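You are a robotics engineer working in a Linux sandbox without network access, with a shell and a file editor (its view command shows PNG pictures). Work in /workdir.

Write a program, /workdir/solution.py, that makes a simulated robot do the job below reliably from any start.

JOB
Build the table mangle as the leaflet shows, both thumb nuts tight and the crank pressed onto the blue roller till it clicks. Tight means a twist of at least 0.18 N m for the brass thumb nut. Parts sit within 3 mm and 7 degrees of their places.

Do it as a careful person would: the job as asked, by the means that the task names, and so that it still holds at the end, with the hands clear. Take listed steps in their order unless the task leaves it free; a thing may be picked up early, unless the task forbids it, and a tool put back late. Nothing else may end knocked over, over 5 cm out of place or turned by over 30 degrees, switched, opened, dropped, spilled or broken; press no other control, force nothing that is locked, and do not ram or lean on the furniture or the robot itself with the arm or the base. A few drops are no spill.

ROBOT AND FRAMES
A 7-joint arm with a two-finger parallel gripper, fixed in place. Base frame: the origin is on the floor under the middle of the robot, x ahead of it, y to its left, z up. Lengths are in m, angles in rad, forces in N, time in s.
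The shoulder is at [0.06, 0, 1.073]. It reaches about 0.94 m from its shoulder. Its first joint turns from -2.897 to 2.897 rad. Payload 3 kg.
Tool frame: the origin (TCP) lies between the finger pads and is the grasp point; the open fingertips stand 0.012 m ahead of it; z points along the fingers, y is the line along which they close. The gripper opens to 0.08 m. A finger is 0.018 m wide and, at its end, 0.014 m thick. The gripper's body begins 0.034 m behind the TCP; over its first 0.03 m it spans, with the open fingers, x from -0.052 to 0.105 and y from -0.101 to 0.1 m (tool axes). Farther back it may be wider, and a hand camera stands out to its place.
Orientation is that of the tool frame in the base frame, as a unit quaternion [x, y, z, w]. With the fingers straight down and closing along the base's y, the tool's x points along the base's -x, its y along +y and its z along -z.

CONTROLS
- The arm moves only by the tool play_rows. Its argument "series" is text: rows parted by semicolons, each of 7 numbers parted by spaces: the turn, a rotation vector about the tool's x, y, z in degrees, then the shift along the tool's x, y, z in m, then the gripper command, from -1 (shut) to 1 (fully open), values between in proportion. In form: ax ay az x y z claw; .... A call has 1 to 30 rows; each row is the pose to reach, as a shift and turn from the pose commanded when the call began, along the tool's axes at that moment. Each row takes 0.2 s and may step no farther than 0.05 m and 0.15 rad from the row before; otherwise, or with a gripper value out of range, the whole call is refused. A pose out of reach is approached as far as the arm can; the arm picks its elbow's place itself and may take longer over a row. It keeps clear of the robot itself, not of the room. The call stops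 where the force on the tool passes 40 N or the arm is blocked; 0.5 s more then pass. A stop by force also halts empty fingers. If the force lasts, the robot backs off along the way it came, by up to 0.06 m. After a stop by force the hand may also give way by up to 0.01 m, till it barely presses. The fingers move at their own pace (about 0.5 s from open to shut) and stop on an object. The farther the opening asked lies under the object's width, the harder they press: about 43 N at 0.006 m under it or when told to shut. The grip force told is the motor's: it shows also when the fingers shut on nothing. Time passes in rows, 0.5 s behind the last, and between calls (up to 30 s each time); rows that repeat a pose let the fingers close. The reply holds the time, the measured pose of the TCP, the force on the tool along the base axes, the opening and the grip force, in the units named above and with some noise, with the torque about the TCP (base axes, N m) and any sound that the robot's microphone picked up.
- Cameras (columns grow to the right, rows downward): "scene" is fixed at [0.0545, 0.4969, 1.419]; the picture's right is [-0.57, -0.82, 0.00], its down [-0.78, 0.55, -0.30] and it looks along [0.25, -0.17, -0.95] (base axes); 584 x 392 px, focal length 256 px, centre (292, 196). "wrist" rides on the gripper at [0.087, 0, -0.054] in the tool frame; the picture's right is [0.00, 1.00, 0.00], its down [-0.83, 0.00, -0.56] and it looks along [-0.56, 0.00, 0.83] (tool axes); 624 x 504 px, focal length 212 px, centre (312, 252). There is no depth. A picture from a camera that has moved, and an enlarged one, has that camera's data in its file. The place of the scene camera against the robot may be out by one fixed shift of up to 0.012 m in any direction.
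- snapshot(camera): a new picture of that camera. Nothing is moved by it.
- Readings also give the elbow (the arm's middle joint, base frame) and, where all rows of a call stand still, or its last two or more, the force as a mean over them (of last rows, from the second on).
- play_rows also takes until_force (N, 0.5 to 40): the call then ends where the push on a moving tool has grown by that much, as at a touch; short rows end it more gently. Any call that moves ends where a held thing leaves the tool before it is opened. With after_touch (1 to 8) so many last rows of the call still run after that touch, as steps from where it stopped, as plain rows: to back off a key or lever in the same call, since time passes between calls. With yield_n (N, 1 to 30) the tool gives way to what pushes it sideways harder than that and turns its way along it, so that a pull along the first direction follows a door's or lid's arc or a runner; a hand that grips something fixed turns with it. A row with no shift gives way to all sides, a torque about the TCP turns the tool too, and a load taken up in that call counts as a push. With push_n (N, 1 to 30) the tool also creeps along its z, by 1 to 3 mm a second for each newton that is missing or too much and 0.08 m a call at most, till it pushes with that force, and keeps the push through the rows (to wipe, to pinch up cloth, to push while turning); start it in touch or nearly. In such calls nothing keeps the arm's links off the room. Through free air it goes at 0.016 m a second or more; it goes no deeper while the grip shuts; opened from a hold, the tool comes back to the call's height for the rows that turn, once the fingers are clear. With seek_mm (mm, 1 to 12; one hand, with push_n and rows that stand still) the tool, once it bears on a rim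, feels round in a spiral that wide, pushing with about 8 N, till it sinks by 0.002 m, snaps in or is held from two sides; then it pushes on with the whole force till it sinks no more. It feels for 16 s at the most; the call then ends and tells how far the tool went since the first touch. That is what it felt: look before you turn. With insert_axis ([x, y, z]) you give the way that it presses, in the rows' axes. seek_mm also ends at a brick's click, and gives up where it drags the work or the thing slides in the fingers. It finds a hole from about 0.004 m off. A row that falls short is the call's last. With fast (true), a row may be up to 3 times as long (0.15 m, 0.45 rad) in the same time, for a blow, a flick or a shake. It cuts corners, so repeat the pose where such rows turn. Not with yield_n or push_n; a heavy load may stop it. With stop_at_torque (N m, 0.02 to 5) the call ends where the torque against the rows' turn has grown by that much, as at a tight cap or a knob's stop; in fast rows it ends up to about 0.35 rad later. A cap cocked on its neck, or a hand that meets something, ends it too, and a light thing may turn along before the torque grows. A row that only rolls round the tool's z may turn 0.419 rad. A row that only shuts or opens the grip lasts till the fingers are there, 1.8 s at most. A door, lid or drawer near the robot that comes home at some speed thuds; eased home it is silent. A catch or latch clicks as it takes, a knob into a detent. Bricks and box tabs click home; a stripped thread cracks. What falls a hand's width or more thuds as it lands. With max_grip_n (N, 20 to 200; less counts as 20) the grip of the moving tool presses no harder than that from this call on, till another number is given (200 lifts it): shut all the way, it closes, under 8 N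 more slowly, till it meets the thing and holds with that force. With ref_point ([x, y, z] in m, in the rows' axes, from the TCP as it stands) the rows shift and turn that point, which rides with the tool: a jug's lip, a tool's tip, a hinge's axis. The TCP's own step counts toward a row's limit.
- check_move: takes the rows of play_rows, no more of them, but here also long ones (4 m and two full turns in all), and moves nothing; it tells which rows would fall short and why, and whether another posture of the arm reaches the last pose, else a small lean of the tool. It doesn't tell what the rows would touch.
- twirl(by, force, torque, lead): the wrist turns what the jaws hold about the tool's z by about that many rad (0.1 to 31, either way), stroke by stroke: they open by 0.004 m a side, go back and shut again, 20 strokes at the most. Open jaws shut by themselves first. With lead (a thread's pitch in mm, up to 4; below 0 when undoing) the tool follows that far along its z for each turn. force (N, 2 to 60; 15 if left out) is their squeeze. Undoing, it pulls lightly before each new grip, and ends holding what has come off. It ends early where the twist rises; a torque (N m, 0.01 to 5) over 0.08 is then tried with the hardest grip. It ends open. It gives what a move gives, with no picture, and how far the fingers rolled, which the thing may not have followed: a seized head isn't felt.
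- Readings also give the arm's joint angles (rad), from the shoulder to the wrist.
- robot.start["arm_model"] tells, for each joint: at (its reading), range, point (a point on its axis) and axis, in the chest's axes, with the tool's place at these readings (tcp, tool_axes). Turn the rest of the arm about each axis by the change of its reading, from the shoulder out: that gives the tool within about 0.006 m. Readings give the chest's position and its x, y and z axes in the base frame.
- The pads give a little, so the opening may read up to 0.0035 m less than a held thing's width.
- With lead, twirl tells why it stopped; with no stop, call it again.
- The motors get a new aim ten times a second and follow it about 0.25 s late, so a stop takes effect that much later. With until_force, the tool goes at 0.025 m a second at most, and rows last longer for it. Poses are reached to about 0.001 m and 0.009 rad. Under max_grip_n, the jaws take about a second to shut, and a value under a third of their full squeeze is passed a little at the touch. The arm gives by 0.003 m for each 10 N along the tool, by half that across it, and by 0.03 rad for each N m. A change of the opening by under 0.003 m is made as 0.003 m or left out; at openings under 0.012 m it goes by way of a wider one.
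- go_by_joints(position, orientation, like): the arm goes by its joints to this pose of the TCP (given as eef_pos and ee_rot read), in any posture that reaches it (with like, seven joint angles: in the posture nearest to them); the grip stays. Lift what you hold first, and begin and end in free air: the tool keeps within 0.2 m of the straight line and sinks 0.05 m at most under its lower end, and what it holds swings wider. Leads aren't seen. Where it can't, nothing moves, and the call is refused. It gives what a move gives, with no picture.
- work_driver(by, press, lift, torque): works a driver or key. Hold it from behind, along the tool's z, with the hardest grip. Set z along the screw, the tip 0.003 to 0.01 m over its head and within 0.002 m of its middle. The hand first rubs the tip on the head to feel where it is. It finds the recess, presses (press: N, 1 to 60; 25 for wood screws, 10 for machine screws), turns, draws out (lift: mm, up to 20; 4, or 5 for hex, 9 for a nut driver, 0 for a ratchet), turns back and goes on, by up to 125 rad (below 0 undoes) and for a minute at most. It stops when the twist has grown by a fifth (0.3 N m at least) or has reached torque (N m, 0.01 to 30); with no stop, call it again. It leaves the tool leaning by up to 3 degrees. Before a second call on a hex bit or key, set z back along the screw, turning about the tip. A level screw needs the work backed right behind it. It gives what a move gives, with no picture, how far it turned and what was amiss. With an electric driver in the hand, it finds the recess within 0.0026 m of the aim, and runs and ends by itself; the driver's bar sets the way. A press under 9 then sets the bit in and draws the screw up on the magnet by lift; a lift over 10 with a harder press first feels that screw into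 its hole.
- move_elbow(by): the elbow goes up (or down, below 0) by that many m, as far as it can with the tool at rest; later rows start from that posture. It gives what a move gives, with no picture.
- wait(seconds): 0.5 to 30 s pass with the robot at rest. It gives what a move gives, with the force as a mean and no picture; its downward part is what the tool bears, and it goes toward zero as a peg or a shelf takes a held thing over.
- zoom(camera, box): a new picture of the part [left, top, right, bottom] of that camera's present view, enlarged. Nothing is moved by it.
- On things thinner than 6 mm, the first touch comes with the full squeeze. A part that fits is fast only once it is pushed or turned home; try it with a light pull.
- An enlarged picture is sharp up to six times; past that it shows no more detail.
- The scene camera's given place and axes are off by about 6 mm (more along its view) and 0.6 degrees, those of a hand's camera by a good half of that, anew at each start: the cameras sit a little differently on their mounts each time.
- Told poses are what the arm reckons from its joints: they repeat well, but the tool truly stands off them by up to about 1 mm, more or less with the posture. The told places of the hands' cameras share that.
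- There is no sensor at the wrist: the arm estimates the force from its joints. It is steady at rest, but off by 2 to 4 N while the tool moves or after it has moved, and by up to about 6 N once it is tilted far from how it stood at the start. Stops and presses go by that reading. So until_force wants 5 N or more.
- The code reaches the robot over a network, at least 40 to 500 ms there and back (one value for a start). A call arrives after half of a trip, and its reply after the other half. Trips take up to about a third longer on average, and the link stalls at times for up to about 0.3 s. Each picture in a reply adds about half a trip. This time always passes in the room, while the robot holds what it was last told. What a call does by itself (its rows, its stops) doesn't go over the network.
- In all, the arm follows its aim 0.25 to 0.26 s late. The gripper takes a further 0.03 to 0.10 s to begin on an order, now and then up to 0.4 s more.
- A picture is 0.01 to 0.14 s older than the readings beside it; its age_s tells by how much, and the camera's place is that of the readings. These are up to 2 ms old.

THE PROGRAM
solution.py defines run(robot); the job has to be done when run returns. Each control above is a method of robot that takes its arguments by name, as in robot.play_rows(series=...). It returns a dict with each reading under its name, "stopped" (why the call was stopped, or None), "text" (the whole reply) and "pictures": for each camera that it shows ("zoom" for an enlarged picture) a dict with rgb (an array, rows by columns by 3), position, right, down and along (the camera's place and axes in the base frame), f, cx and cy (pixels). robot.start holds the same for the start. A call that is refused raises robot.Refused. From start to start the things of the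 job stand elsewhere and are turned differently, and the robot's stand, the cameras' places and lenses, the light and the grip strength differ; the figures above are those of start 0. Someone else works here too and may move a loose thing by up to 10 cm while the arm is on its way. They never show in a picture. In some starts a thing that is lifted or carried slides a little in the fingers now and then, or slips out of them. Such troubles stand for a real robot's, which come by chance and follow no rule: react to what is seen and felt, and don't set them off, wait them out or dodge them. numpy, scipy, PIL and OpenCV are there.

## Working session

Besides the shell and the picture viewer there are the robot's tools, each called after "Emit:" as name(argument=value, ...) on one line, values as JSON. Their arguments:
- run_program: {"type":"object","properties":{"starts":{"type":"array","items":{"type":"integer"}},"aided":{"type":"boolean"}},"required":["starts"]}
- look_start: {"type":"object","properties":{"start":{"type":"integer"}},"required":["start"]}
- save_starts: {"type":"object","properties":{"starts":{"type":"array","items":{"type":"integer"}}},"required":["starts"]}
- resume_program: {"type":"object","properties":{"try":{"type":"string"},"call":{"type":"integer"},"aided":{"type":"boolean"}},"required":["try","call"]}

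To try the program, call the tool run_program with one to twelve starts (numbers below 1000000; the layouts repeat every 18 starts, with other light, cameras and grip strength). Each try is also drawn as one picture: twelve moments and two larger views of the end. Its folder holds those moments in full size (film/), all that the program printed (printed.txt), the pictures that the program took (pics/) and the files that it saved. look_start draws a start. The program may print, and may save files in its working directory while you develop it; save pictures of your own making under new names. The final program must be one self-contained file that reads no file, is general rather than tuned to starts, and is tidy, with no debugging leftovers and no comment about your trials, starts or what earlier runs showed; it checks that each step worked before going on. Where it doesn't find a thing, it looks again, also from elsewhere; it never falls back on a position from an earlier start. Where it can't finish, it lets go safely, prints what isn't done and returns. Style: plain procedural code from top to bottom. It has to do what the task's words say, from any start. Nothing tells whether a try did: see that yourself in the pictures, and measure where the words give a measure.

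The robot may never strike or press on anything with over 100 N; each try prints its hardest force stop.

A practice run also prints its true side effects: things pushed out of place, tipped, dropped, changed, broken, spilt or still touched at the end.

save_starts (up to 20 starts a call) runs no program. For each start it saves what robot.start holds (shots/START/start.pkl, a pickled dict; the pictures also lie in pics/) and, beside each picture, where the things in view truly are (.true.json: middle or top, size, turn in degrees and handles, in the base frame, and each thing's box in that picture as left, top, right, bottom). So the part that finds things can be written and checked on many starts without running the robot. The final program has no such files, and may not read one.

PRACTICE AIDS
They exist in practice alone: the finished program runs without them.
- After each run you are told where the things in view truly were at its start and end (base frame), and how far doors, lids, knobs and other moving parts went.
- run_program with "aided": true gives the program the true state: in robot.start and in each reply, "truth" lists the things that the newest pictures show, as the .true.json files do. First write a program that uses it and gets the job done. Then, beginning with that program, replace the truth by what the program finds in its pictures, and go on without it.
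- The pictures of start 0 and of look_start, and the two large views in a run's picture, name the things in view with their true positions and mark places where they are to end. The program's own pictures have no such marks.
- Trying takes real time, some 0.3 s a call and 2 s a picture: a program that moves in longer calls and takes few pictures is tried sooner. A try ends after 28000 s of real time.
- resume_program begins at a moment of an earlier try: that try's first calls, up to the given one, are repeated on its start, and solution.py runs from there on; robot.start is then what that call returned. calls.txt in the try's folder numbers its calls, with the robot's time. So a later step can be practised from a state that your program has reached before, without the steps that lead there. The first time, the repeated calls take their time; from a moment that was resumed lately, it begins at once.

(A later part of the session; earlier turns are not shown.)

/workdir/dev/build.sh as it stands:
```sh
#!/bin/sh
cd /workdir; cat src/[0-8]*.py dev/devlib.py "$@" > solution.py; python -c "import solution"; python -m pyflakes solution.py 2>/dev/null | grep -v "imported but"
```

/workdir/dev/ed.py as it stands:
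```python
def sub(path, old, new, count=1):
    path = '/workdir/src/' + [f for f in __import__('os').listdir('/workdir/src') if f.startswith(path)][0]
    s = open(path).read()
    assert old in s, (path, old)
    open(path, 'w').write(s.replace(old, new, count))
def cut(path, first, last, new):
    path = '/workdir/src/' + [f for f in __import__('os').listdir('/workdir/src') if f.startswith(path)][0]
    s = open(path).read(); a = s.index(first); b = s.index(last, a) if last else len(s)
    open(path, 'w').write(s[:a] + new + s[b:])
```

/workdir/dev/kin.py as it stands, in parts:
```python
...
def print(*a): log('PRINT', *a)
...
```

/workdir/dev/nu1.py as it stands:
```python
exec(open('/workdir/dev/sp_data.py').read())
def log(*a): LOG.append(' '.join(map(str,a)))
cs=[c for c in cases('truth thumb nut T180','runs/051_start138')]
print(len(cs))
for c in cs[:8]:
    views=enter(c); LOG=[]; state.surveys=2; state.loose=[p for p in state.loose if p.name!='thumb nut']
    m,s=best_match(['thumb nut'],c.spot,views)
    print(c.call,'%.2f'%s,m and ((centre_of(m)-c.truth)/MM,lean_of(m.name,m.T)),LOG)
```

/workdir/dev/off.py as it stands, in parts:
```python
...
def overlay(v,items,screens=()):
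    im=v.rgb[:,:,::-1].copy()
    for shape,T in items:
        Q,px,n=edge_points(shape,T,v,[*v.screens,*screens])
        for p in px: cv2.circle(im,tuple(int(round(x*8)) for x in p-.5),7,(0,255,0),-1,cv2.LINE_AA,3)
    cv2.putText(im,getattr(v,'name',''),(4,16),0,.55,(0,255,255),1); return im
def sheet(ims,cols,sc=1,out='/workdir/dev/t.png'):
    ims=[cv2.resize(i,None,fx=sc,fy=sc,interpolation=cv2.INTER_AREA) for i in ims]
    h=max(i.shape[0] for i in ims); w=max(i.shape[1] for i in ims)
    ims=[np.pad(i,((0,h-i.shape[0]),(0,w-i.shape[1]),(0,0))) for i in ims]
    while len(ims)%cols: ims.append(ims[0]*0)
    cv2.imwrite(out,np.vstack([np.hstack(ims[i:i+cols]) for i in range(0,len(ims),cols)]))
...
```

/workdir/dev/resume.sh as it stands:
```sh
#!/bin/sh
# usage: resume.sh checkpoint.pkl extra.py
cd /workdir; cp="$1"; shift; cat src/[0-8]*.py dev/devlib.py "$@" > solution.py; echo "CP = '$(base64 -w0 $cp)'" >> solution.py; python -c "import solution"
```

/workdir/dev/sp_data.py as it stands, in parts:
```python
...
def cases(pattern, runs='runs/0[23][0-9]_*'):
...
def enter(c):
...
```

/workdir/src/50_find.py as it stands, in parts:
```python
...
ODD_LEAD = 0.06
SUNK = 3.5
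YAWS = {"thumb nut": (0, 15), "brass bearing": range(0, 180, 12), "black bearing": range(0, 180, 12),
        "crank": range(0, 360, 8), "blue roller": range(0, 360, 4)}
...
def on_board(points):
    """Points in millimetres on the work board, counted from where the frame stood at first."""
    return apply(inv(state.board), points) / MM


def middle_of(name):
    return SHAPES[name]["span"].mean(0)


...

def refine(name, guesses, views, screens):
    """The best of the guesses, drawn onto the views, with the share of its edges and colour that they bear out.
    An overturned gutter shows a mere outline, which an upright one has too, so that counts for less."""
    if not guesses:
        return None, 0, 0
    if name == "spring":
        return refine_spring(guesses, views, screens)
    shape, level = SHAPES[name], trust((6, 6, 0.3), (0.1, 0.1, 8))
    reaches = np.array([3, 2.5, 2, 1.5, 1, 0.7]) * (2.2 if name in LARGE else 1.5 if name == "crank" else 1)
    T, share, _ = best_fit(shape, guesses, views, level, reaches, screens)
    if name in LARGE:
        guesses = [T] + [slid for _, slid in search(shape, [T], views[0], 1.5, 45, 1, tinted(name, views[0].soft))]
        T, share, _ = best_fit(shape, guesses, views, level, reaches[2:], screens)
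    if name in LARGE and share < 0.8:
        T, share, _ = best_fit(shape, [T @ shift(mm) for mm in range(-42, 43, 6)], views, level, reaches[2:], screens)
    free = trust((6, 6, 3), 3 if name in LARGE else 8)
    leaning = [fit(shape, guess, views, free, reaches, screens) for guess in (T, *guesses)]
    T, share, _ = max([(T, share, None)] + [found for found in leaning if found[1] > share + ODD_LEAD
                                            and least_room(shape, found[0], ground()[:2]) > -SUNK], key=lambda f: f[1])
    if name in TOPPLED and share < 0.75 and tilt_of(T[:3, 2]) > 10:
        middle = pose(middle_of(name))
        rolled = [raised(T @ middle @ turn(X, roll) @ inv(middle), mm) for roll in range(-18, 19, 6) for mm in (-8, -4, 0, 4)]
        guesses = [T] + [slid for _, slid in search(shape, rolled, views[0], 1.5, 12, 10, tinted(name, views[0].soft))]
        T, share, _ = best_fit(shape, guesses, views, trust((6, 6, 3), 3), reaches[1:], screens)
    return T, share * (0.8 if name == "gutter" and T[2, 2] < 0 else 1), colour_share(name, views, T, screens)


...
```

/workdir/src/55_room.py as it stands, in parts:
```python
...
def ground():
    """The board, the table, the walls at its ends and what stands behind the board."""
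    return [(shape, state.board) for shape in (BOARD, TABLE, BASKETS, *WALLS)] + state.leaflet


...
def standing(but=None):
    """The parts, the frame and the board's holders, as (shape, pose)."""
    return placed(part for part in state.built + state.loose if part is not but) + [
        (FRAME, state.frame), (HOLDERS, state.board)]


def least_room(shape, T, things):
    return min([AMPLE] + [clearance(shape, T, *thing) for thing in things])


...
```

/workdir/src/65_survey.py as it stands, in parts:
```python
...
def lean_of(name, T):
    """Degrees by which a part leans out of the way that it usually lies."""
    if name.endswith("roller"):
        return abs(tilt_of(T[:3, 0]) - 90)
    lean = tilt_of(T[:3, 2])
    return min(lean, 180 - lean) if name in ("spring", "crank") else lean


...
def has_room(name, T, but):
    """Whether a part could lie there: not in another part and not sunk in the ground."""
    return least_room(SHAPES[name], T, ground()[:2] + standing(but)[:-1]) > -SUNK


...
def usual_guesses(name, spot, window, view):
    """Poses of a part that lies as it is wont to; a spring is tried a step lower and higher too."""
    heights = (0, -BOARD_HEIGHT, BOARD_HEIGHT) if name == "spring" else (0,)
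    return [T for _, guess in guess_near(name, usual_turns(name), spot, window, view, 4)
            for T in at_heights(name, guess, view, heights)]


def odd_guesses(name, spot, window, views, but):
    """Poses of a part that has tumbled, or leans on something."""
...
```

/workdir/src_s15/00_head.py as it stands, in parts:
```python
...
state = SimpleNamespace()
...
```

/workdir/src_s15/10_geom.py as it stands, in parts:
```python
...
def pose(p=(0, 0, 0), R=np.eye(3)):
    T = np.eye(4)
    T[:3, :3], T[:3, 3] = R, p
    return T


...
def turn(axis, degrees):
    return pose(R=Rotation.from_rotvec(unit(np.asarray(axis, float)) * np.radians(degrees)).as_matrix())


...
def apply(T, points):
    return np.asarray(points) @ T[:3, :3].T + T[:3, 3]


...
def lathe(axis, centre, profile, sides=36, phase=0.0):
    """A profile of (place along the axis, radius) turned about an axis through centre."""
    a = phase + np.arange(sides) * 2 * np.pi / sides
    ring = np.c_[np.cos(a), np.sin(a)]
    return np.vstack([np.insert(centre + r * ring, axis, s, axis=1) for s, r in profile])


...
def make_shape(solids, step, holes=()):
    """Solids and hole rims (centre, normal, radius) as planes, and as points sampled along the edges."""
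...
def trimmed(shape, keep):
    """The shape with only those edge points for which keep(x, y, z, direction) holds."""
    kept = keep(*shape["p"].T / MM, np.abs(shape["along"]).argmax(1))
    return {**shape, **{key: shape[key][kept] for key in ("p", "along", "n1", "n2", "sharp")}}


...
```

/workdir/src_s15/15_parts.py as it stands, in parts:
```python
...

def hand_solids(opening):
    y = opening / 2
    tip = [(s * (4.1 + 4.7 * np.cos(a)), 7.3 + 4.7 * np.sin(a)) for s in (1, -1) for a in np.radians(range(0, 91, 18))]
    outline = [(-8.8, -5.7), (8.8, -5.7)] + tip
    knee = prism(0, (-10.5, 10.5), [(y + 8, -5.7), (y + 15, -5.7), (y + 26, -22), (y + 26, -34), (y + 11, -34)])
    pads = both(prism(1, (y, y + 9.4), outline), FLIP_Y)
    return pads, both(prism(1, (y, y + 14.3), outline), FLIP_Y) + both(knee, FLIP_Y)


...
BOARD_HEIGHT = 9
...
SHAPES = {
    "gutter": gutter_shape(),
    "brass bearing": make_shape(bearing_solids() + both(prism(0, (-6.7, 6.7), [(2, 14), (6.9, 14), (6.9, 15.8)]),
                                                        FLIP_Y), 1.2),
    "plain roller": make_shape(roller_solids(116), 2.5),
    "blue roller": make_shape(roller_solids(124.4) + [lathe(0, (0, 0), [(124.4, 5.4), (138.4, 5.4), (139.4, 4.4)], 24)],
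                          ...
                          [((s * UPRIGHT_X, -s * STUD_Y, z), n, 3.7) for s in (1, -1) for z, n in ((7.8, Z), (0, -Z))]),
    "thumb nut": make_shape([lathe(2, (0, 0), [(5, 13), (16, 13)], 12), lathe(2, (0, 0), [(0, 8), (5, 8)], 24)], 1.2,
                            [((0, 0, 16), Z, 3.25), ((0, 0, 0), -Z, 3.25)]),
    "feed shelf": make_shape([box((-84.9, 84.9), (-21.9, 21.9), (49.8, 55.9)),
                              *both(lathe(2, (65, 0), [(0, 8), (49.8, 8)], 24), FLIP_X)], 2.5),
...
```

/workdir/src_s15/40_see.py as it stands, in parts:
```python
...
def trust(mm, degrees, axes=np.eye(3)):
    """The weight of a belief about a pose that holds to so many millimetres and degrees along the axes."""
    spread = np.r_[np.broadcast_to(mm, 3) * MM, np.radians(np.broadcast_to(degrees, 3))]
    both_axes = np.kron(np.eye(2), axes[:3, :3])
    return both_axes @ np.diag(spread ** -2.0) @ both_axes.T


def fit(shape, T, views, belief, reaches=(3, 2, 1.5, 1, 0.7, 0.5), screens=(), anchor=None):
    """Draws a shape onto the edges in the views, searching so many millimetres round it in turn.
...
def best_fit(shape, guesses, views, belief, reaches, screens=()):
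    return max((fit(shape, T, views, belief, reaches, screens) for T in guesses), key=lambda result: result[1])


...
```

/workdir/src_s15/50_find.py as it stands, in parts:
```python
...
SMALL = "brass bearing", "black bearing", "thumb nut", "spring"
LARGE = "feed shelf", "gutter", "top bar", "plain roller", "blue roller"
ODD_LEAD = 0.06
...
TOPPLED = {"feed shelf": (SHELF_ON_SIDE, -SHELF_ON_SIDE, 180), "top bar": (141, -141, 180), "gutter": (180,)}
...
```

```bash
cd /workdir && cat dev/off.py && cat dev/ed.py && time python dev/nu1.py; ls runs/051_start138/close* | head -30; cat dev/reg.py dev/reg2.py
```

```text
import sys,json,glob,os,time,pickle
for f in sorted(glob.glob('/workdir/src/[0-8]*.py')): exec(compile(open(f).read(),f,'exec'))
np.set_printoptions(precision=2,suppress=True,linewidth=190)
_s=pickle.load(open('/workdir/shots/0/start.pkl','rb'))
state.arm={k:np.array(v) for k,v in _s['arm_model'].items()}; state.arm['chest']=np.array(_s['chest position']); state.shoulder=state.arm['chest']+state.arm['point'][0]
state.mount=np.eye(4); state.focal=212; state.leaflet=[]
def load(n,width=None):
    d=json.load(open(n+'.json')); d['rgb']=cv2.imread(n+'.png')[:,:,::-1].copy()
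    state.width=width if width is not None else d.get('width',80); v=as_view(d); v.meta=d; v.name='/'.join(n.split('/')[-2:]); return v
def true_frame(d):
    f=[t for t in json.load(open(d+'/truth.json')) if 'frame' in t['name']][0]
    return pose([*f['centre'][:2],.729])@turn(Z,f['yaw'])@shift(0,9,0)
def use(d):
    state.mount,state.frame=np.load(f'/workdir/dev/cal/{os.path.basename(d)}.npy')
def overlay(v,items,screens=()):
    im=v.rgb[:,:,::-1].copy()
    for shape,T in items:
        Q,px,n=edge_points(shape,T,v,[*v.screens,*screens])
        for p in px: cv2.circle(im,tuple(int(round(x*8)) for x in p-.5),7,(0,255,0),-1,cv2.LINE_AA,3)
    cv2.putText(im,getattr(v,'name',''),(4,16),0,.55,(0,255,255),1); return im
def sheet(ims,cols,sc=1,out='/workdir/dev/t.png'):
    ims=[cv2.resize(i,None,fx=sc,fy=sc,interpolation=cv2.INTER_AREA) for i in ims]
    h=max(i.shape[0] for i in ims); w=max(i.shape[1] for i in ims)
    ims=[np.pad(i,((0,h-i.shape[0]),(0,w-i.shape[1]),(0,0))) for i in ims]
    while len(ims)%cols: ims.append(ims[0]*0)
    cv2.imwrite(out,np.vstack([np.hstack(ims[i:i+cols]) for i in range(0,len(ims),cols)]))
def g6(A,B): d=gap(A,B); return np.r_[d[:3]/MM,np.degrees(d[3:])]
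NAME={'mangle gutter':'gutter','drive roller':'blue roller','coil spring':'spring','mangle top bar':'top bar','brass thumb nut':'thumb nut','black roller crank':'crank'}
def truths(d):
    out=[]
    for t in json.load(open(d+'/truth.json')):
        n=NAME.get(t['name'],t['name'])
        if n in SHAPES: out.append((n,np.array(t['centre']),t))
    return out
def mosaic(d,i):
    a,b=load(f'{d}/survey{i}0'),load(f'{d}/survey{i}1'); f=a.f*.75
    def span(v): return (np.array([[0,0],[624,504]])-v.centre)/v.f
    lo=np.minimum(span(a)[0],span(b)[0]); hi=np.maximum(span(a)[1],span(b)[1]); lo[0]=max(span(a)[0,0],span(b)[0,0]); hi[0]=min(span(a)[1,0],span(b)[1,0])
    size=((hi-lo)*f).astype(int); g=np.stack(np.meshgrid(np.arange(size[0]),np.arange(size[1])),-1)+.5; flat=g/f+lo
    im=sample(a.rgb,flat*a.f+a.centre); pb=flat*b.f+b.centre; m=inside(b,pb,0)&~inside(a,flat*a.f+a.centre,0); im[m]=sample(b.rgb,pb)[m]
    state.width=80; v=as_view(dict(a.meta,rgb=im,f=f,cx=-lo[0]*f,cy=-lo[1]*f)); v.name=f'{d[-2:]}/{i}'; return v
def log(*a): print(*a)
def restore(f):
    d=pickle.load(open(f,'rb')); d.pop('truth',None)
    for k,v in d.items(): setattr(state,k,[Part(*p) for p in v] if k in('built','loose') else v)
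    state.width=state.held.width if state.held else state.opening; state.tool=state.aim
def paths(f):
    for l in open(f):
        q0,aim,ser,q1=json.loads(l); aim=np.array(aim)
        rows=[np.array(r.split(),float) for r in ser.split(';')]
        yield np.array(q0),[aim@pose(r[3:6],Rotation.from_rotvec(np.radians(r[:3])).as_matrix()) for r in rows],np.array(q1)
def seen_log(*a): pass
def show(*a): pass
def keep_views(*a): pass
def built_log(*a): pass
def checkpoint(*a): pass
def zoom_file(run, call):
    zs=[int(l.split()[0]) for l in open(f'{run}/replies.txt') if l.split()[1]=='zoom']
    return sorted(glob.glob(f'{run}/pics/*zoom*.png'),key=lambda f:int(os.path.basename(f).split('_')[0]))[zs.index(call)][:-4]
def sub(path, old, new, count=1):
    path = '/workdir/src/' + [f for f in __import__('os').listdir('/workdir/src') if f.startswith(path)][0]
    s = open(path).read()
    assert old in s, (path, old)
    open(path, 'w').write(s.replace(old, new, count))
def cut(path, first, last, new):
    path = '/workdir/src/' + [f for f in __import__('os').listdir('/workdir/src') if f.startswith(path)][0]
    s = open(path).read(); a = s.index(first); b = s.index(last, a) if last else len(s)
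    open(path, 'w').write(s[:a] + new + s[b:])
34
500 0.50 None ['   thumb nut False e0.33 c1.00 lean 180 True', '   thumb nut True e0.79 c1.00 lean 0 False']
535 0.50 None ['   thumb nut False e0.33 c1.00 lean 0 True', '   thumb nut True e0.62 c1.00 lean 6 False']
563 0.50 None ['   thumb nut False e0.35 c1.00 lean 0 True', '   thumb nut True e0.80 c1.00 lean 1 False']
591 0.66 (array([ 0.54, -0.19,  0.37]), np.float64(179.98923815584297)) ['   thumb nut False e0.66 c1.00 lean 180 True', '   thumb nut True e0.75 c1.00 lean 0 False']
622 0.51 (array([ 0.77, -1.21,  1.04]), np.float64(31.500522487542554)) ['   thumb nut False e0.37 c1.00 lean 5 True', '   thumb nut True e0.51 c1.00 lean 32 True']
649 0.50 None ['   thumb nut False e0.32 c1.00 lean 180 True', '   thumb nut True e0.78 c1.00 lean 0 False']
681 0.50 None ['   thumb nut False e0.32 c1.00 lean 0 True', '   thumb nut True e0.78 c1.00 lean 0 False']
710 0.52 (array([ 0.81, -0.78,  0.39]), np.float64(32.95512743455589)) ['   thumb nut False e0.33 c1.00 lean 0 True', '   thumb nut True e0.52 c1.00 lean 33 True']
runs/051_start138/close048_0.json
runs/051_start138/close048_0.png
runs/051_start138/close048_1.json
runs/051_start138/close048_1.png
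runs/051_start138/close060_0.json
runs/051_start138/close060_0.png
runs/051_start138/close060_1.json
runs/051_start138/close060_1.png
runs/051_start138/close1001_0.json
runs/051_start138/close1001_0.png
runs/051_start138/close1001_1.json
runs/051_start138/close1001_1.png
runs/051_start138/close1005_0.json
runs/051_start138/close1005_0.png
runs/051_start138/close1005_1.json
runs/051_start138/close1005_1.png
runs/051_start138/close1009_0.json
runs/051_start138/close1009_0.png
runs/051_start138/close1009_1.json
runs/051_start138/close1009_1.png
runs/051_start138/close1021_0.json
runs/051_start138/close1021_0.png
runs/051_start138/close1021_1.json
runs/051_start138/close1021_1.png
runs/051_start138/close1025_0.json
runs/051_start138/close1025_0.png
runs/051_start138/close1025_1.json
runs/051_start138/close1025_1.png
runs/051_start138/close1029_0.json
runs/051_start138/close1029_0.png
exec(open('/workdir/dev/sp_data.py').read())
def log(*a): LOG.append(' '.join(map(str,a)))
import random, collections
print({n:len(s['filling']) for n,s in SHAPES.items()})
cs=[c for c in cases('match','runs/03[567]_start*') if c.got==c.true]
random.seed(1); random.shuffle(cs); by=collections.defaultdict(list)
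for c in cs: by[c.true].append(c)
half=int(sys.argv[1]); N=int(sys.argv[2])
for n in sorted(by)[half::2]:
    out=[]
    for c in by[n][:N]:
        views=enter(c); LOG=[]; state.surveys=1
        state.loose=[p for p in state.loose if not(p.name==n and np.linalg.norm(centre_of(p)-c.spot)<.03)]
        m,s=best_match([n],c.spot,views)
        out.append('%.2f>%.2f'%(c.score,s)+('' if m and np.linalg.norm(centre_of(m)-c.spot)<.002 else '!%s/%d'%(c.run,c.call)))
    print(n,*out,flush=True)
exec(open('/workdir/dev/sp_data.py').read())
def log(*a): LOG.append(' '.join(map(str,a)))
import random, collections
cs=[c for c in cases('match','runs/03[3-7]_start*') if c.true in ('brass bearing','black bearing','thumb nut') and c.tilt>10 and np.linalg.norm(c.delta[:2])<14 and (c.got in(c.true,'None'))]
half=int(sys.argv[1]); print(len(cs)); bad=0; t=time.time()
for c in cs[half::2]:
    n=c.true; views=enter(c); LOG=[]; state.surveys=1
    state.loose=[p for p in state.loose if not(p.name==n and np.linalg.norm(centre_of(p)-c.truth)<.03)]
    m,s=best_match([n],c.spot+[.003,-.003,0],views)
    if not m or np.linalg.norm(centre_of(m)-c.truth)>.002 or abs(lean_of(n,m.T)-c.tilt)>4 or s<c.score-.1:
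        bad+=1; print(c.run,c.call,n,c.tilt,'was',c.score,'now %.2f'%s,m and (centre_of(m)-c.truth)/MM,LOG,flush=True)
print('bad',bad,'of',len(cs[half::2]),'%.0fs'%(time.time()-t))
real	0m18.475s
user	0m18.938s
sys	0m0.104s
```

```bash
cd /workdir && cat > dev/nu2.py <<'E'
exec(open('/workdir/dev/sp_data.py').read())
def log(*a): LOG.append(' '.join(map(str,a)))
cs=[c for c in cases('truth thumb nut T180','runs/051_start138')]
ims=[]
for c in cs[:4]:
    views=enter(c); LOG=[]; state.surveys=2; state.loose=[p for p in state.loose if p.name!='thumb nut']
    n='thumb nut'
    T0=pose(c.truth)@turn(X,180)@pose(-middle_of(n))
    T,sh,_=best_fit(SHAPES[n],[T0@turn(Z,a) for a in (0,10,20)],views,trust((6,6,.3),(.1,.1,8)),(3,2.5,2,1.5,1,.7),standing())
    gs=odd_guesses(n,c.spot,16,views,None); U,e,col=refine(n,gs,views,standing())
    print(c.call,'true',sh,on_board(apply(T,middle_of(n))).round(1),has_room(n,T,None),'odd',e,on_board(apply(U,middle_of(n))).round(1),lean_of(n,U),least_room(SHAPES[n],U,ground()[:2]))
    ims+= [overlay(views[0],[]),overlay(views[0],[(SHAPES[n],T)]),overlay(views[0],[(SHAPES[n],U)])]
sheet(ims,3,.7)
E
python dev/nu2.py
```

```text
500 true 0.6594167461204354 [-423.1 -147.7   -1.2] True odd 0.7883472421161526 [-422.6 -147.8   -4.8] 0.22748285528134185 -3.7926228523903136
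535 true 0.6581095648806515 [-423.3 -147.7   -1.2] True odd 0.6179249310619471 [-423.4 -148.3   -5. ] 6.320092604946391 -4.795337205373368
563 true 0.6714563625147407 [-423.1 -147.8   -0.8] True odd 0.7999706461559981 [-422.9 -147.9   -4.6] 1.3338263077569712 -3.7345149109156703
591 true 0.6608180398062272 [-423.3 -147.8   -1. ] True odd 0.751430859574598 [-422.9 -148.    -4.6] 0.17678394574408357 -3.6398504862251815
```

View /workdir/dev/t.png

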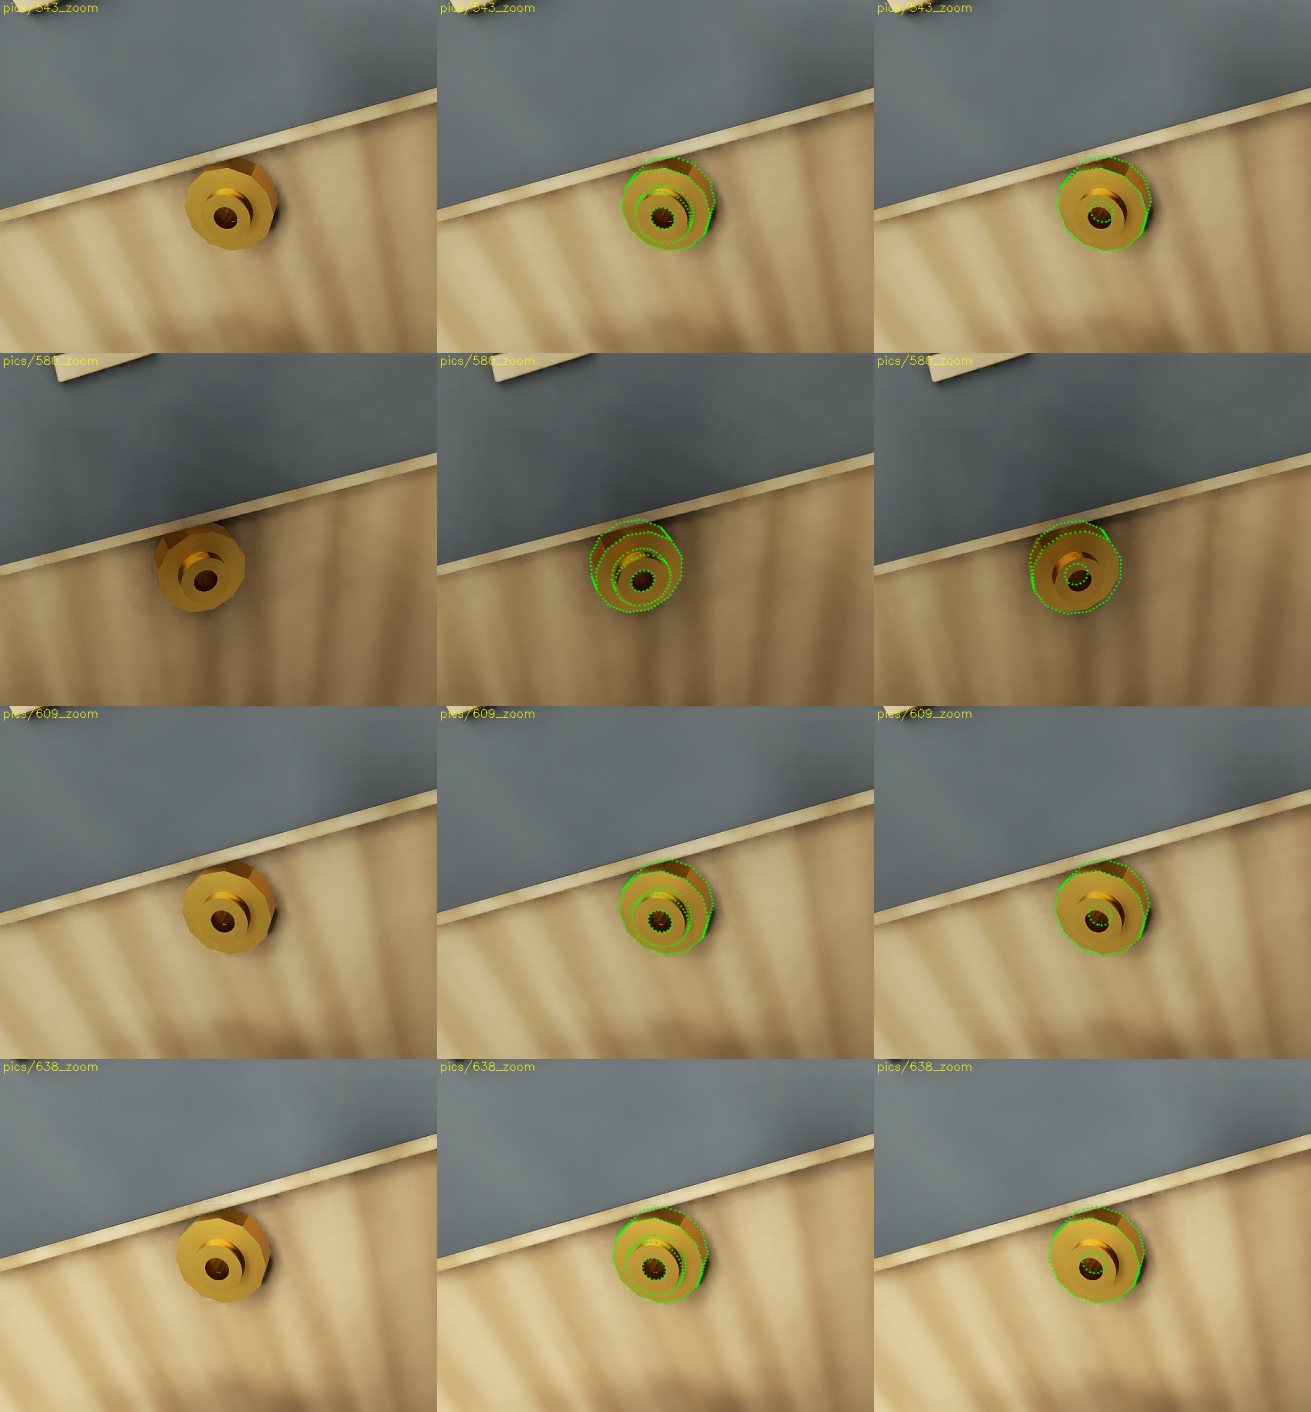

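```bash
cd /workdir && cat > /tmp/e.py <<'E'
exec(open('/workdir/dev/ed.py').read())
sub('50','''SUNK = 3.5
''','')
sub('50','''def refine(name, guesses, views, screens):''','''def best_above_ground(name, fits):
    """The best of the fits, as its pose and share; one that is sunk in the board or the table counts for nothing."""
    give = 2 if name in SMALL else 3.5
    return max(((T, share * (least_room(SHAPES[name], T, ground()[:2]) > -give)) for T, share, _ in fits),
               key=lambda found: found[1])


def refine(name, guesses, views, screens):''')
sub('50','''    T, share, _ = best_fit(shape, guesses, views, level, reaches, screens)
    if name in LARGE:
''','''    T, share = best_above_ground(name, [fit(shape, guess, views, level, reaches, screens) for guess in guesses])
    if name in LARGE:
''')
cut('50','    leaning = [fit(shape, guess','    if name in TOPPLED and share','''    leaning = best_above_ground(name, [fit(shape, guess, views, free, reaches, screens) for guess in (T, *guesses)])
    if leaning[1] > share + ODD_LEAD:
        T, share = leaning
''')
sub('65','> -SUNK','> -3.5')
sub('65','''a spring is tried a step lower and higher too."""
    heights = (0, -BOARD_HEIGHT, BOARD_HEIGHT) if name == "spring" else (0,)''','''a small one is tried a step lower and higher too."""
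    heights = (0, -BOARD_HEIGHT, BOARD_HEIGHT) if name in SMALL else (0,)''')
sub('15','''    "thumb nut": make_shape([lathe(2, (0, 0), [(5, 13), (16, 13)], 12), lathe(2, (0, 0), [(0, 8), (5, 8)], 24)], 1.2,
                            [((0, 0, 16), Z, 3.25), ((0, 0, 0), -Z, 3.25)]),
''','''    "thumb nut": nut_shape(),
''')
sub('15','''def hand_solids(opening):''','''def nut_shape():
    """Where the collar meets the nut's body, the brass shows no edge."""
    shape = make_shape([lathe(2, (0, 0), [(5, 13), (16, 13)], 12), lathe(2, (0, 0), [(0, 8), (5, 8)], 24)], 1.2,
                       [((0, 0, 16), Z, 3.25), ((0, 0, 0), -Z, 3.25)])
    return trimmed(shape, lambda x, y, z, axis: (z < 4.9) | (z > 5.1) | (np.hypot(x, y) > 9))


def hand_solids(opening):''')
E
python /tmp/e.py && time python dev/nu1.py
```

```text
34
500 0.71 (array([ 0.37, -0.54,  0.17]), np.float64(179.98220639673264)) ['   thumb nut False e0.71 c1.00 lean 180 True', '   thumb nut True e0.71 c1.00 lean 179 True']
535 0.71 (array([ 0.27, -0.01,  0.13]), np.float64(179.98810505955933)) ['   thumb nut False e0.71 c1.00 lean 180 True', '   thumb nut True e0.70 c1.00 lean 179 True']
563 0.72 (array([ 0.73, -0.74,  0.62]), np.float64(179.9935109380079)) ['   thumb nut False e0.72 c1.00 lean 180 True', '   thumb nut True e0.71 c1.00 lean 179 True']
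591 0.72 (array([ 0.57, -0.2 ,  0.38]), np.float64(179.98905651359001)) ['   thumb nut False e0.72 c1.00 lean 180 True', '   thumb nut True e0.71 c1.00 lean 179 True']
622 0.71 (array([ 0.61, -0.23, -0.07]), np.float64(179.9830322404998)) ['   thumb nut False e0.71 c1.00 lean 180 True', '   thumb nut True e0.70 c1.00 lean 179 True']
649 0.73 (array([0.61, 0.22, 0.29]), np.float64(179.98607885991555)) ['   thumb nut False e0.73 c1.00 lean 180 True', '   thumb nut True e0.71 c1.00 lean 179 True']
681 0.71 (array([ 0.47, -0.42,  0.03]), np.float64(179.98436077662802)) ['   thumb nut False e0.71 c1.00 lean 180 True', '   thumb nut True e0.70 c1.00 lean 180 True']
710 0.71 (array([ 0.37, -0.49,  0.27]), np.float64(179.9937085969735)) ['   thumb nut False e0.71 c1.00 lean 180 True', '   thumb nut True e0.69 c1.00 lean 179 True']
real	0m23.311s
user	0m23.807s
sys	0m0.076s
```

```bash
cd /workdir && (timeout 560 python dev/reg.py 0 10 > /tmp/r0.txt 2>&1; timeout 300 python dev/reg2.py 0 >> /tmp/r0.txt 2>&1) & (cd /workdir; timeout 560 python dev/reg.py 1 10 > /tmp/r1.txt 2>&1; timeout 300 python dev/reg2.py 1 >> /tmp/r1.txt 2>&1) & wait; cat /tmp/r0.txt /tmp/r1.txt
```

```text
{'gutter': 400, 'brass bearing': 400, 'plain roller': 400, 'blue roller': 400, 'black bearing': 400, 'spring': 400, 'top bar': 400, 'thumb nut': 400, 'feed shelf': 400, 'crank': 400}
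black bearing 0.94>0.94 0.95>0.95 0.95>0.95 0.98>0.98 0.96>0.97 0.94>0.94 0.91>0.98 0.96>0.96 0.93>0.94 0.96>0.96
brass bearing 0.90>0.90 0.90>0.90 0.87>0.87 0.87>0.87 0.89>0.89 0.90>0.93 0.87>0.87 0.87>0.92 0.91>0.91 0.89>0.88
feed shelf 0.81>0.81 0.59>0.84 0.79>0.79 0.91>0.88 0.83>0.83 0.85>0.85 0.86>0.86 0.77>0.80 0.95>0.95 0.93>0.93
plain roller 0.88>0.88 0.88>0.88 0.93>0.86 0.90>0.90 0.78>0.88 0.92>0.92 0.87>0.87 0.89>0.89 0.87>0.87 0.85>0.85
thumb nut 0.97>0.97 0.98>0.98 0.91>0.91 0.97>0.97 0.96>0.96 0.97>0.97 0.96>0.96 0.96>0.96 0.96>0.97 0.95>0.95
55
033_start65 47 brass bearing 23 was 0.87 now 0.92 [ 0.35 -0.38  2.16] ['   brass bearing False e0.46 c1.00 lean 0 True', '   brass bearing True e0.92 c1.00 lean 22 True']
035_start84 480 thumb nut 42 was 0.85 now 0.93 [-0.54 -0.54  2.02] ['   thumb nut False e0.41 c1.00 lean 0 True', '   thumb nut True e0.93 c1.00 lean 42 True']
036_start83 316 black bearing 22 was 0.95 now 0.96 [-2.02 -0.01 -0.78] ['   black bearing False e0.42 c1.00 lean 0 True', '   black bearing True e0.96 c1.00 lean 22 True']
037_start92 42 thumb nut 42 was 0.88 now 0.90 [-0.01  0.93  1.85] ['   thumb nut False e0.35 c1.00 lean 0 True', '   thumb nut True e0.90 c1.00 lean 42 True']
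bad 4 of 28 165s
{'gutter': 400, 'brass bearing': 400, 'plain roller': 400, 'blue roller': 400, 'black bearing': 400, 'spring': 400, 'top bar': 400, 'thumb nut': 400, 'feed shelf': 400, 'crank': 400}
blue roller 0.91>0.91 0.87>0.87 0.86>0.86 0.87>0.87 0.83>0.84 0.90>0.89 0.89>0.89 0.90>0.90 0.89>0.89 0.83>0.83
crank 0.63>0.64 0.85>0.84 0.75>0.74 0.87>0.81 0.89>0.89 0.76>0.76 0.82>0.82 0.70>0.70 0.88>0.89 0.71>0.72
gutter 0.97>0.98 0.95>0.94 0.91>0.92 0.92>0.92 0.94>0.93 0.89>0.89 0.88>0.88 0.83>0.85 0.95>0.84 0.91>0.90
spring 0.96>0.96 1.00>1.00 0.74>0.99 0.81>0.91 0.70>0.88!036_start77/729 0.69>0.94 0.66>0.92 0.89>0.93 0.84>0.96 0.96>0.95
top bar 0.85>0.91 0.93>0.95 0.86>0.92 0.84>0.86 0.82>0.90 0.81>0.84 0.84>0.86 0.87>0.89 0.85>0.87 0.86>0.88
55
bad 0 of 27 170s
```

```bash
cd /workdir && ls runs/051_start138/cp4* && sh dev/resume.sh runs/051_start138/cp485.pkl && python -c "import ast;ast.parse(open('solution.py').read())"
```

```text
runs/051_start138/cp426.pkl
runs/051_start138/cp468.pkl
runs/051_start138/cp485.pkl
runs/051_start138/cp491.pkl
runs/051_start138/cp496.pkl
```

Emit:
resume_program(try="051_start138", call=485, aided=true)

```text
start 138: the program ran to its end; ended at 1602 s after 271 calls; force stops 0; side effects: none; picture: runs/052_start138/film.png
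truly, at the start (base frame, m): table mangle frame middle [0.518, 0.49, 0.808], turned -45.0 degrees; mangle gutter middle [0.481, 0.233, 0.737], turned -164.0 degrees; plain roller middle [0.757, 0.283, 0.748], turned -134.0 degrees; drive roller middle [0.712, 0.222, 0.748], turned -137.0 degrees; brass bearing middle [0.371, 0.298, 0.736], turned -141.0 degrees; black bearing middle [0.343, 0.397, 0.741], turned -7.0 degrees; coil spring middle [0.361, 0.573, 0.741], turned -45.0 degrees; brass bearing middle [0.171, 0.61, 0.736], turned 12.0 degrees; black bearing middle [0.213, 0.388, 0.737], turned 146.0 degrees; coil spring middle [0.23, 0.696, 0.741], turned 116.0 degrees; mangle top bar middle [0.346, 0.693, 0.742], turned -45.0 degrees; feed shelf middle [0.145, 0.5, 0.757], turned -45.0 degrees; brass thumb nut middle [0.278, 0.366, 0.737], turned -159.0 degrees; brass thumb nut middle [0.102, 0.673, 0.732], turned 50.0 degrees; black roller crank middle [0.639, 0.119, 0.739], turned -146.0 degrees
truly, at the end (base frame, m): table mangle frame middle [0.518, 0.49, 0.808], turned -45.0 degrees; mangle gutter middle [0.523, 0.498, 0.749], turned 135.0 degrees; plain roller middle [0.525, 0.497, 0.78], turned -135.0 degrees; drive roller middle [0.533, 0.488, 0.818], turned 45.0 degrees; brass bearing middle [0.454, 0.567, 0.766], turned 135.0 degrees; black bearing middle [0.455, 0.567, 0.837], turned -45.0 degrees; brass bearing middle [0.595, 0.426, 0.766], turned -45.0 degrees; black bearing middle [0.594, 0.426, 0.837], turned 135.0 degrees; mangle top bar middle [0.525, 0.496, 0.876], turned 135.0 degrees; feed shelf middle [0.488, 0.459, 0.769], turned -45.0 degrees; brass thumb nut middle [0.468, 0.581, 0.879], turned -172.0 degrees; brass thumb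 nut middle [0.581, 0.412, 0.879], turned 85.0 degrees; black roller crank middle [0.634, 0.384, 0.789], turned -135.0 degrees; grey work board middle [0.467, 0.396, 0.732], turned -45.0 degrees; mangle leaflet middle [0.642, 0.678, 0.853], turned -34.0 degrees
Trying again: the crank has slipped out of the fingers.
The mangle is built.
```

```bash
cd /workdir && grep -n -E "=====|TROUBLE|match|grip |put down|SITS|TWIST|TEXT|END" runs/052_start138/log.txt | cut -c1-200 | head -90
```

```text
2:[485] ===== 11 thumb nut
10:[496] match None 0.50 [-389. -279.    8.] None truth feed shelf T0 [-92.2  73.5 -19.7]
14:[500] match thumb nut 0.73 [-423. -148.   -1.] lean 179 truth thumb nut T180 [ 0.6 -0.1  0.4]
18:[504] match thumb nut 0.74 [-423. -148.   -1.] lean 179 truth thumb nut T180 [ 0.6 -0.2  0.1]
20:[508] match feed shelf 0.92 [-271. -266.   27.] lean 0 truth feed shelf T0 [ 0.5 -0.7 -1. ]
21:[508] grip thumb nut [ 0.  0. 10.] [0.97 0.26 0.  ] tilt -25 39
27:[515] put down thumb nut [-343.33  -31.74   15.41] tilt 52 lean 104
32:[525] match thumb nut 0.89 [-346.  -30.   12.] lean 90 truth thumb nut T90 [ 0.9 -0.6 -0.1]
34:[529] match feed shelf 0.77 [-271. -266.   27.] lean 0 truth feed shelf T0 [ 0.5 -0.2 -0.8]
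35:[529] grip thumb nut [ 0.  0. 10.] [0.26 0.97 0.  ] tilt 24 39
41:[536] put down thumb nut [-347.91  -67.57   18.6 ] tilt -34 lean 31
44:[544] match thumb nut 0.97 [-349.  -64.    8.] lean 0 truth thumb nut T0 [ 1.  -0.1  0.3]
46:[548] match feed shelf 0.96 [-271. -266.   27.] lean 0 truth feed shelf T0 [ 0.8 -0.4 -1.1]
47:[548] grip thumb nut [ 0.  0. 10.] [-0.26  0.97  0.  ] tilt 0 39
57:[561]    TEXT stopped in row 3: the force on the tool changed by as much as was asked; the commanded pose now lies on the row's line, as far along as the tool got
62:[579] TWIST idle 0.10 [ 0.12 -0.09 -0.21  0.06  0.2   0.49  0.31] w 23.6 
63:[585] SITS thumb nut 0.98 [ 0.  -0.8  0.6] 0.3 truth [ 0.4 -0.4 -0. ] T0 frame [-0.1  0.  -0. ]
65:[585] ===== 12 crank
67:[589] match crank 0.88 [ 348. -187.   10.] lean 3 truth crank T89 [ 0.6 -0.5  0.2]
68:[589] grip crank [3 0 0] [0. 1. 0.] tilt 22 36
75:[598]    TEXT stopped in row 8: the held thing left the tool; the commanded pose is now the measured one
76:[598] TROUBLE the crank has slipped out of the fingers
82:[608] match feed shelf 0.87 [-271. -266.   27.] lean 0 truth feed shelf T0 [ 0.8 -0.4 -1.2]
86:[612] match crank 0.70 [ 292. -101.   10.] lean 0 truth crank T89 [ 0.7 -0.7  0.7]
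89:[616] match crank 0.77 [ 292. -101.   10.] lean 4 truth crank T89 [ 0.7 -0.9  0.8]
90:[616] grip crank [1 0 0] [0. 1. 0.] tilt 22 30
102:[636]    TEXT stopped in row 3: the force on the tool changed by as much as was asked; the commanded pose now lies on the row's line, as far along as the tool got
104:[638]    TEXT stopped in row 2: the force on the tool changed by as much as was asked; the commanded pose now lies on the row's line, as far along as the tool got
106:[642]    TEXT stopped in row 2: the force on the tool changed by as much as was asked; the commanded pose now lies on the row's line, as far along as the tool got
108:[644]    TEXT stopped in row 2: the force on the tool changed by as much as was asked; the commanded pose now lies on the row's line, as far along as the tool got
110:[648]    TEXT stopped in row 2: the force on the tool changed by as much as was asked; the commanded pose now lies on the row's line, as far along as the tool got
112:[649]    TEXT stopped in row 2: the force on the tool changed by as much as was asked; the commanded pose now lies on the row's line, as far along as the tool got
114:[653]    TEXT stopped in row 2: the force on the tool changed by as much as was asked; the commanded pose now lies on the row's line, as far along as the tool got
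116:[655]    TEXT stopped in row 2: the force on the tool changed by as much as was asked; the commanded pose now lies on the row's line, as far along as the tool got
121:[662]    TEXT heard: snap
123:[670] SITS crank 0.86 [ 0.1 -0.2 -0.3] 0.3 truth [  0.5 -31.7 -28. ] T90 frame [-0.2 -0.9 -0.3]
125:[670] ===== 13 feed shelf
127:[674] match feed shelf 0.78 [-271. -266.   27.] lean 0 truth feed shelf T0 [ 0.4 -0.4 -1.1]
128:[674] grip feed shelf [65. -0. 29.] [-0.91  0.42  0.  ] tilt 62 30
143:[703] SITS feed shelf 0.97 [ 0.3  0.1 -0.9] 0.2 truth [0.7 0.4 0.1] T0 frame [-0.4 -0.  -0.3]
144:[707] SITS blue roller 0.87 [ 0.2 -0.2 -1.5] 0.2 truth [ 0.3  0.2 -0. ] T90 frame [-0.3 -0.1  0.3]
145:[711] SITS gutter 0.93 [-2.1  0.9 -0. ] 0.6 truth [-2.1  0.2  1. ] T0 frame [-0.3 -0.  -0.2]
146:[715] SITS brass bearing 0.93 [ 0.3 -0.6 -0.7] 0.9 truth [ 0.3  0.2 -0.9] T0 frame [-0.2 -0.4 -0.4]
147:[719] SITS brass bearing 0.97 [-0.1 -0.3 -0.5] 0.7 truth [-0.3  0.1 -0.9] T0 frame [-0.3 -0.5  0.2]
148:[723] SITS plain roller 0.90 [-0.3  0.3 -0.7] 0.0 truth [ 0.   0.9 -0. ] T90 frame [-0.3 -0.3 -0.3]
149:[727] SITS blue roller 0.89 [ 0.1 -0.6 -1.1] 0.2 truth [ 0.3  0.2 -0. ] T90 frame [-0.5 -0.4 -0.2]
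150:[731] SITS black bearing 0.92 [ 0.6  0.5 -1. ] 5.1 truth [1. 1. 0.] T5 frame [-0.3 -0.2 -0.2]
151:[735] SITS black bearing 0.96 [-0.3 -0.6 -1.1] 4.6 truth [-1.  -0.6 -0. ] T5 frame [-0.5 -0.5  0.5]
152:[739] SITS top bar 0.88 [ 1.5 -0.4  0.6] 0.2 truth [0.7 0.2 0. ] T0 frame [-0.7  0.4 -0.4]
153:[743] SITS thumb nut 0.95 [0.2 0.  0.1] 0.2 truth [0.3 0.  0. ] T0 frame [-0.4 -0.  -0.1]
154:[747] SITS thumb nut 0.97 [ 0.2 -0.1 -0.3] 0.4 truth [-0.3  0.4 -0. ] T0 frame [-0.5 -0.3  0.3]
155:[751] SITS crank 0.52 [-0.1 -0.7 -1.1] 0.9 truth [  0.5 -30.3 -29. ] T90 frame [-0.5 -0.4 -0.3]
156:[755] SITS feed shelf 0.90 [ 0.4 -0.6 -1.5] 1.0 truth [0.7 0.4 0.1] T0 frame [-0.3 -0.1  0.5]
157:[756] END [] cpu 72 t 1602.1
```

View /workdir/runs/052_start138/film.png

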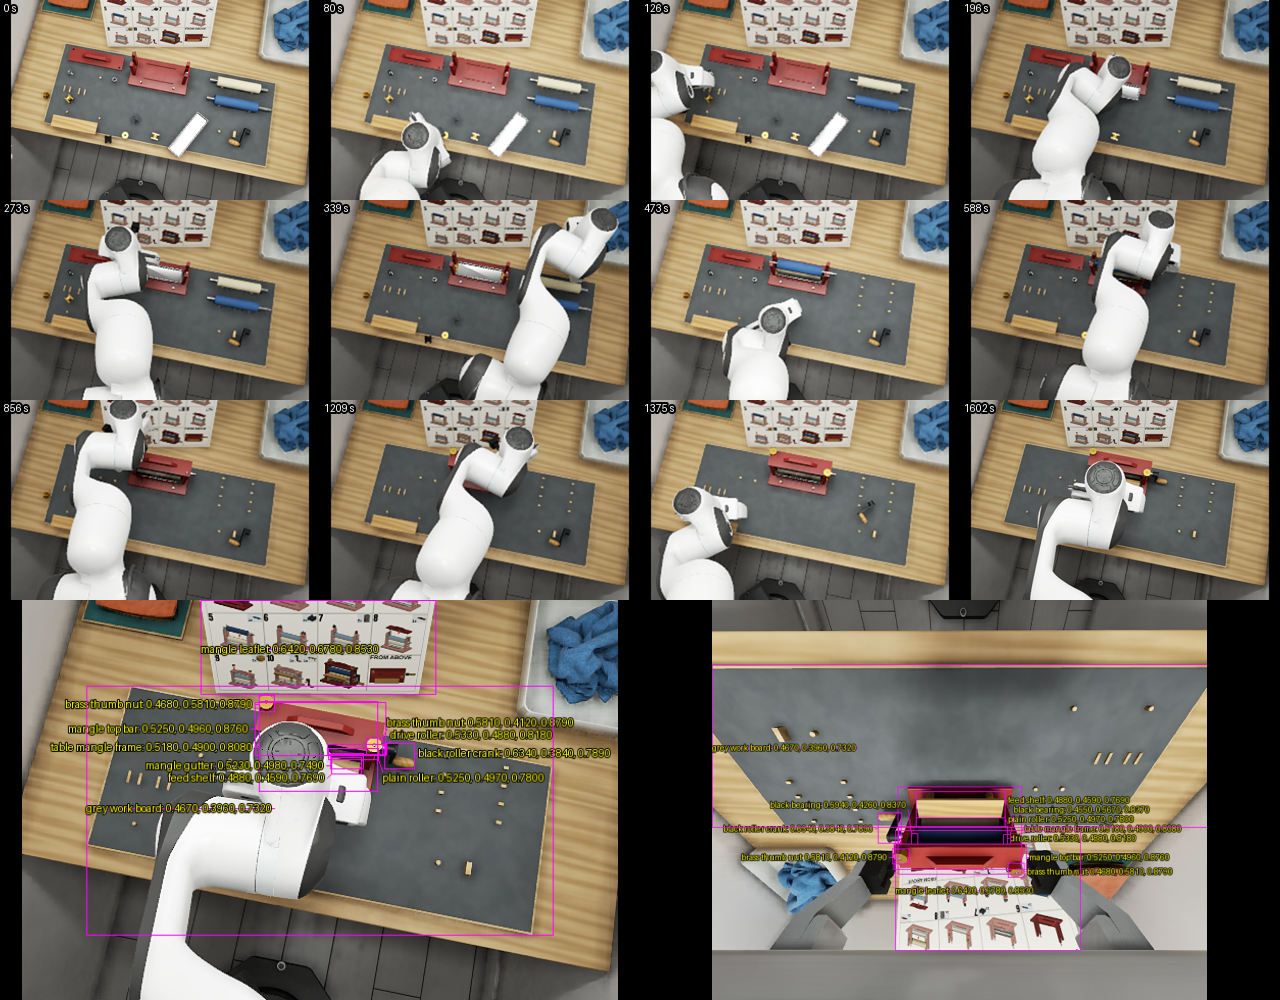

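```bash
cd /workdir && cp -r src src_s16 && sh dev/build.sh && python -c "import ast;ast.parse(open('solution.py').read())" && grep -c "" solution.py && grep -n "^CP = \|CP = None" solution.py | cut -c1-80
```

```text
(no output)
```

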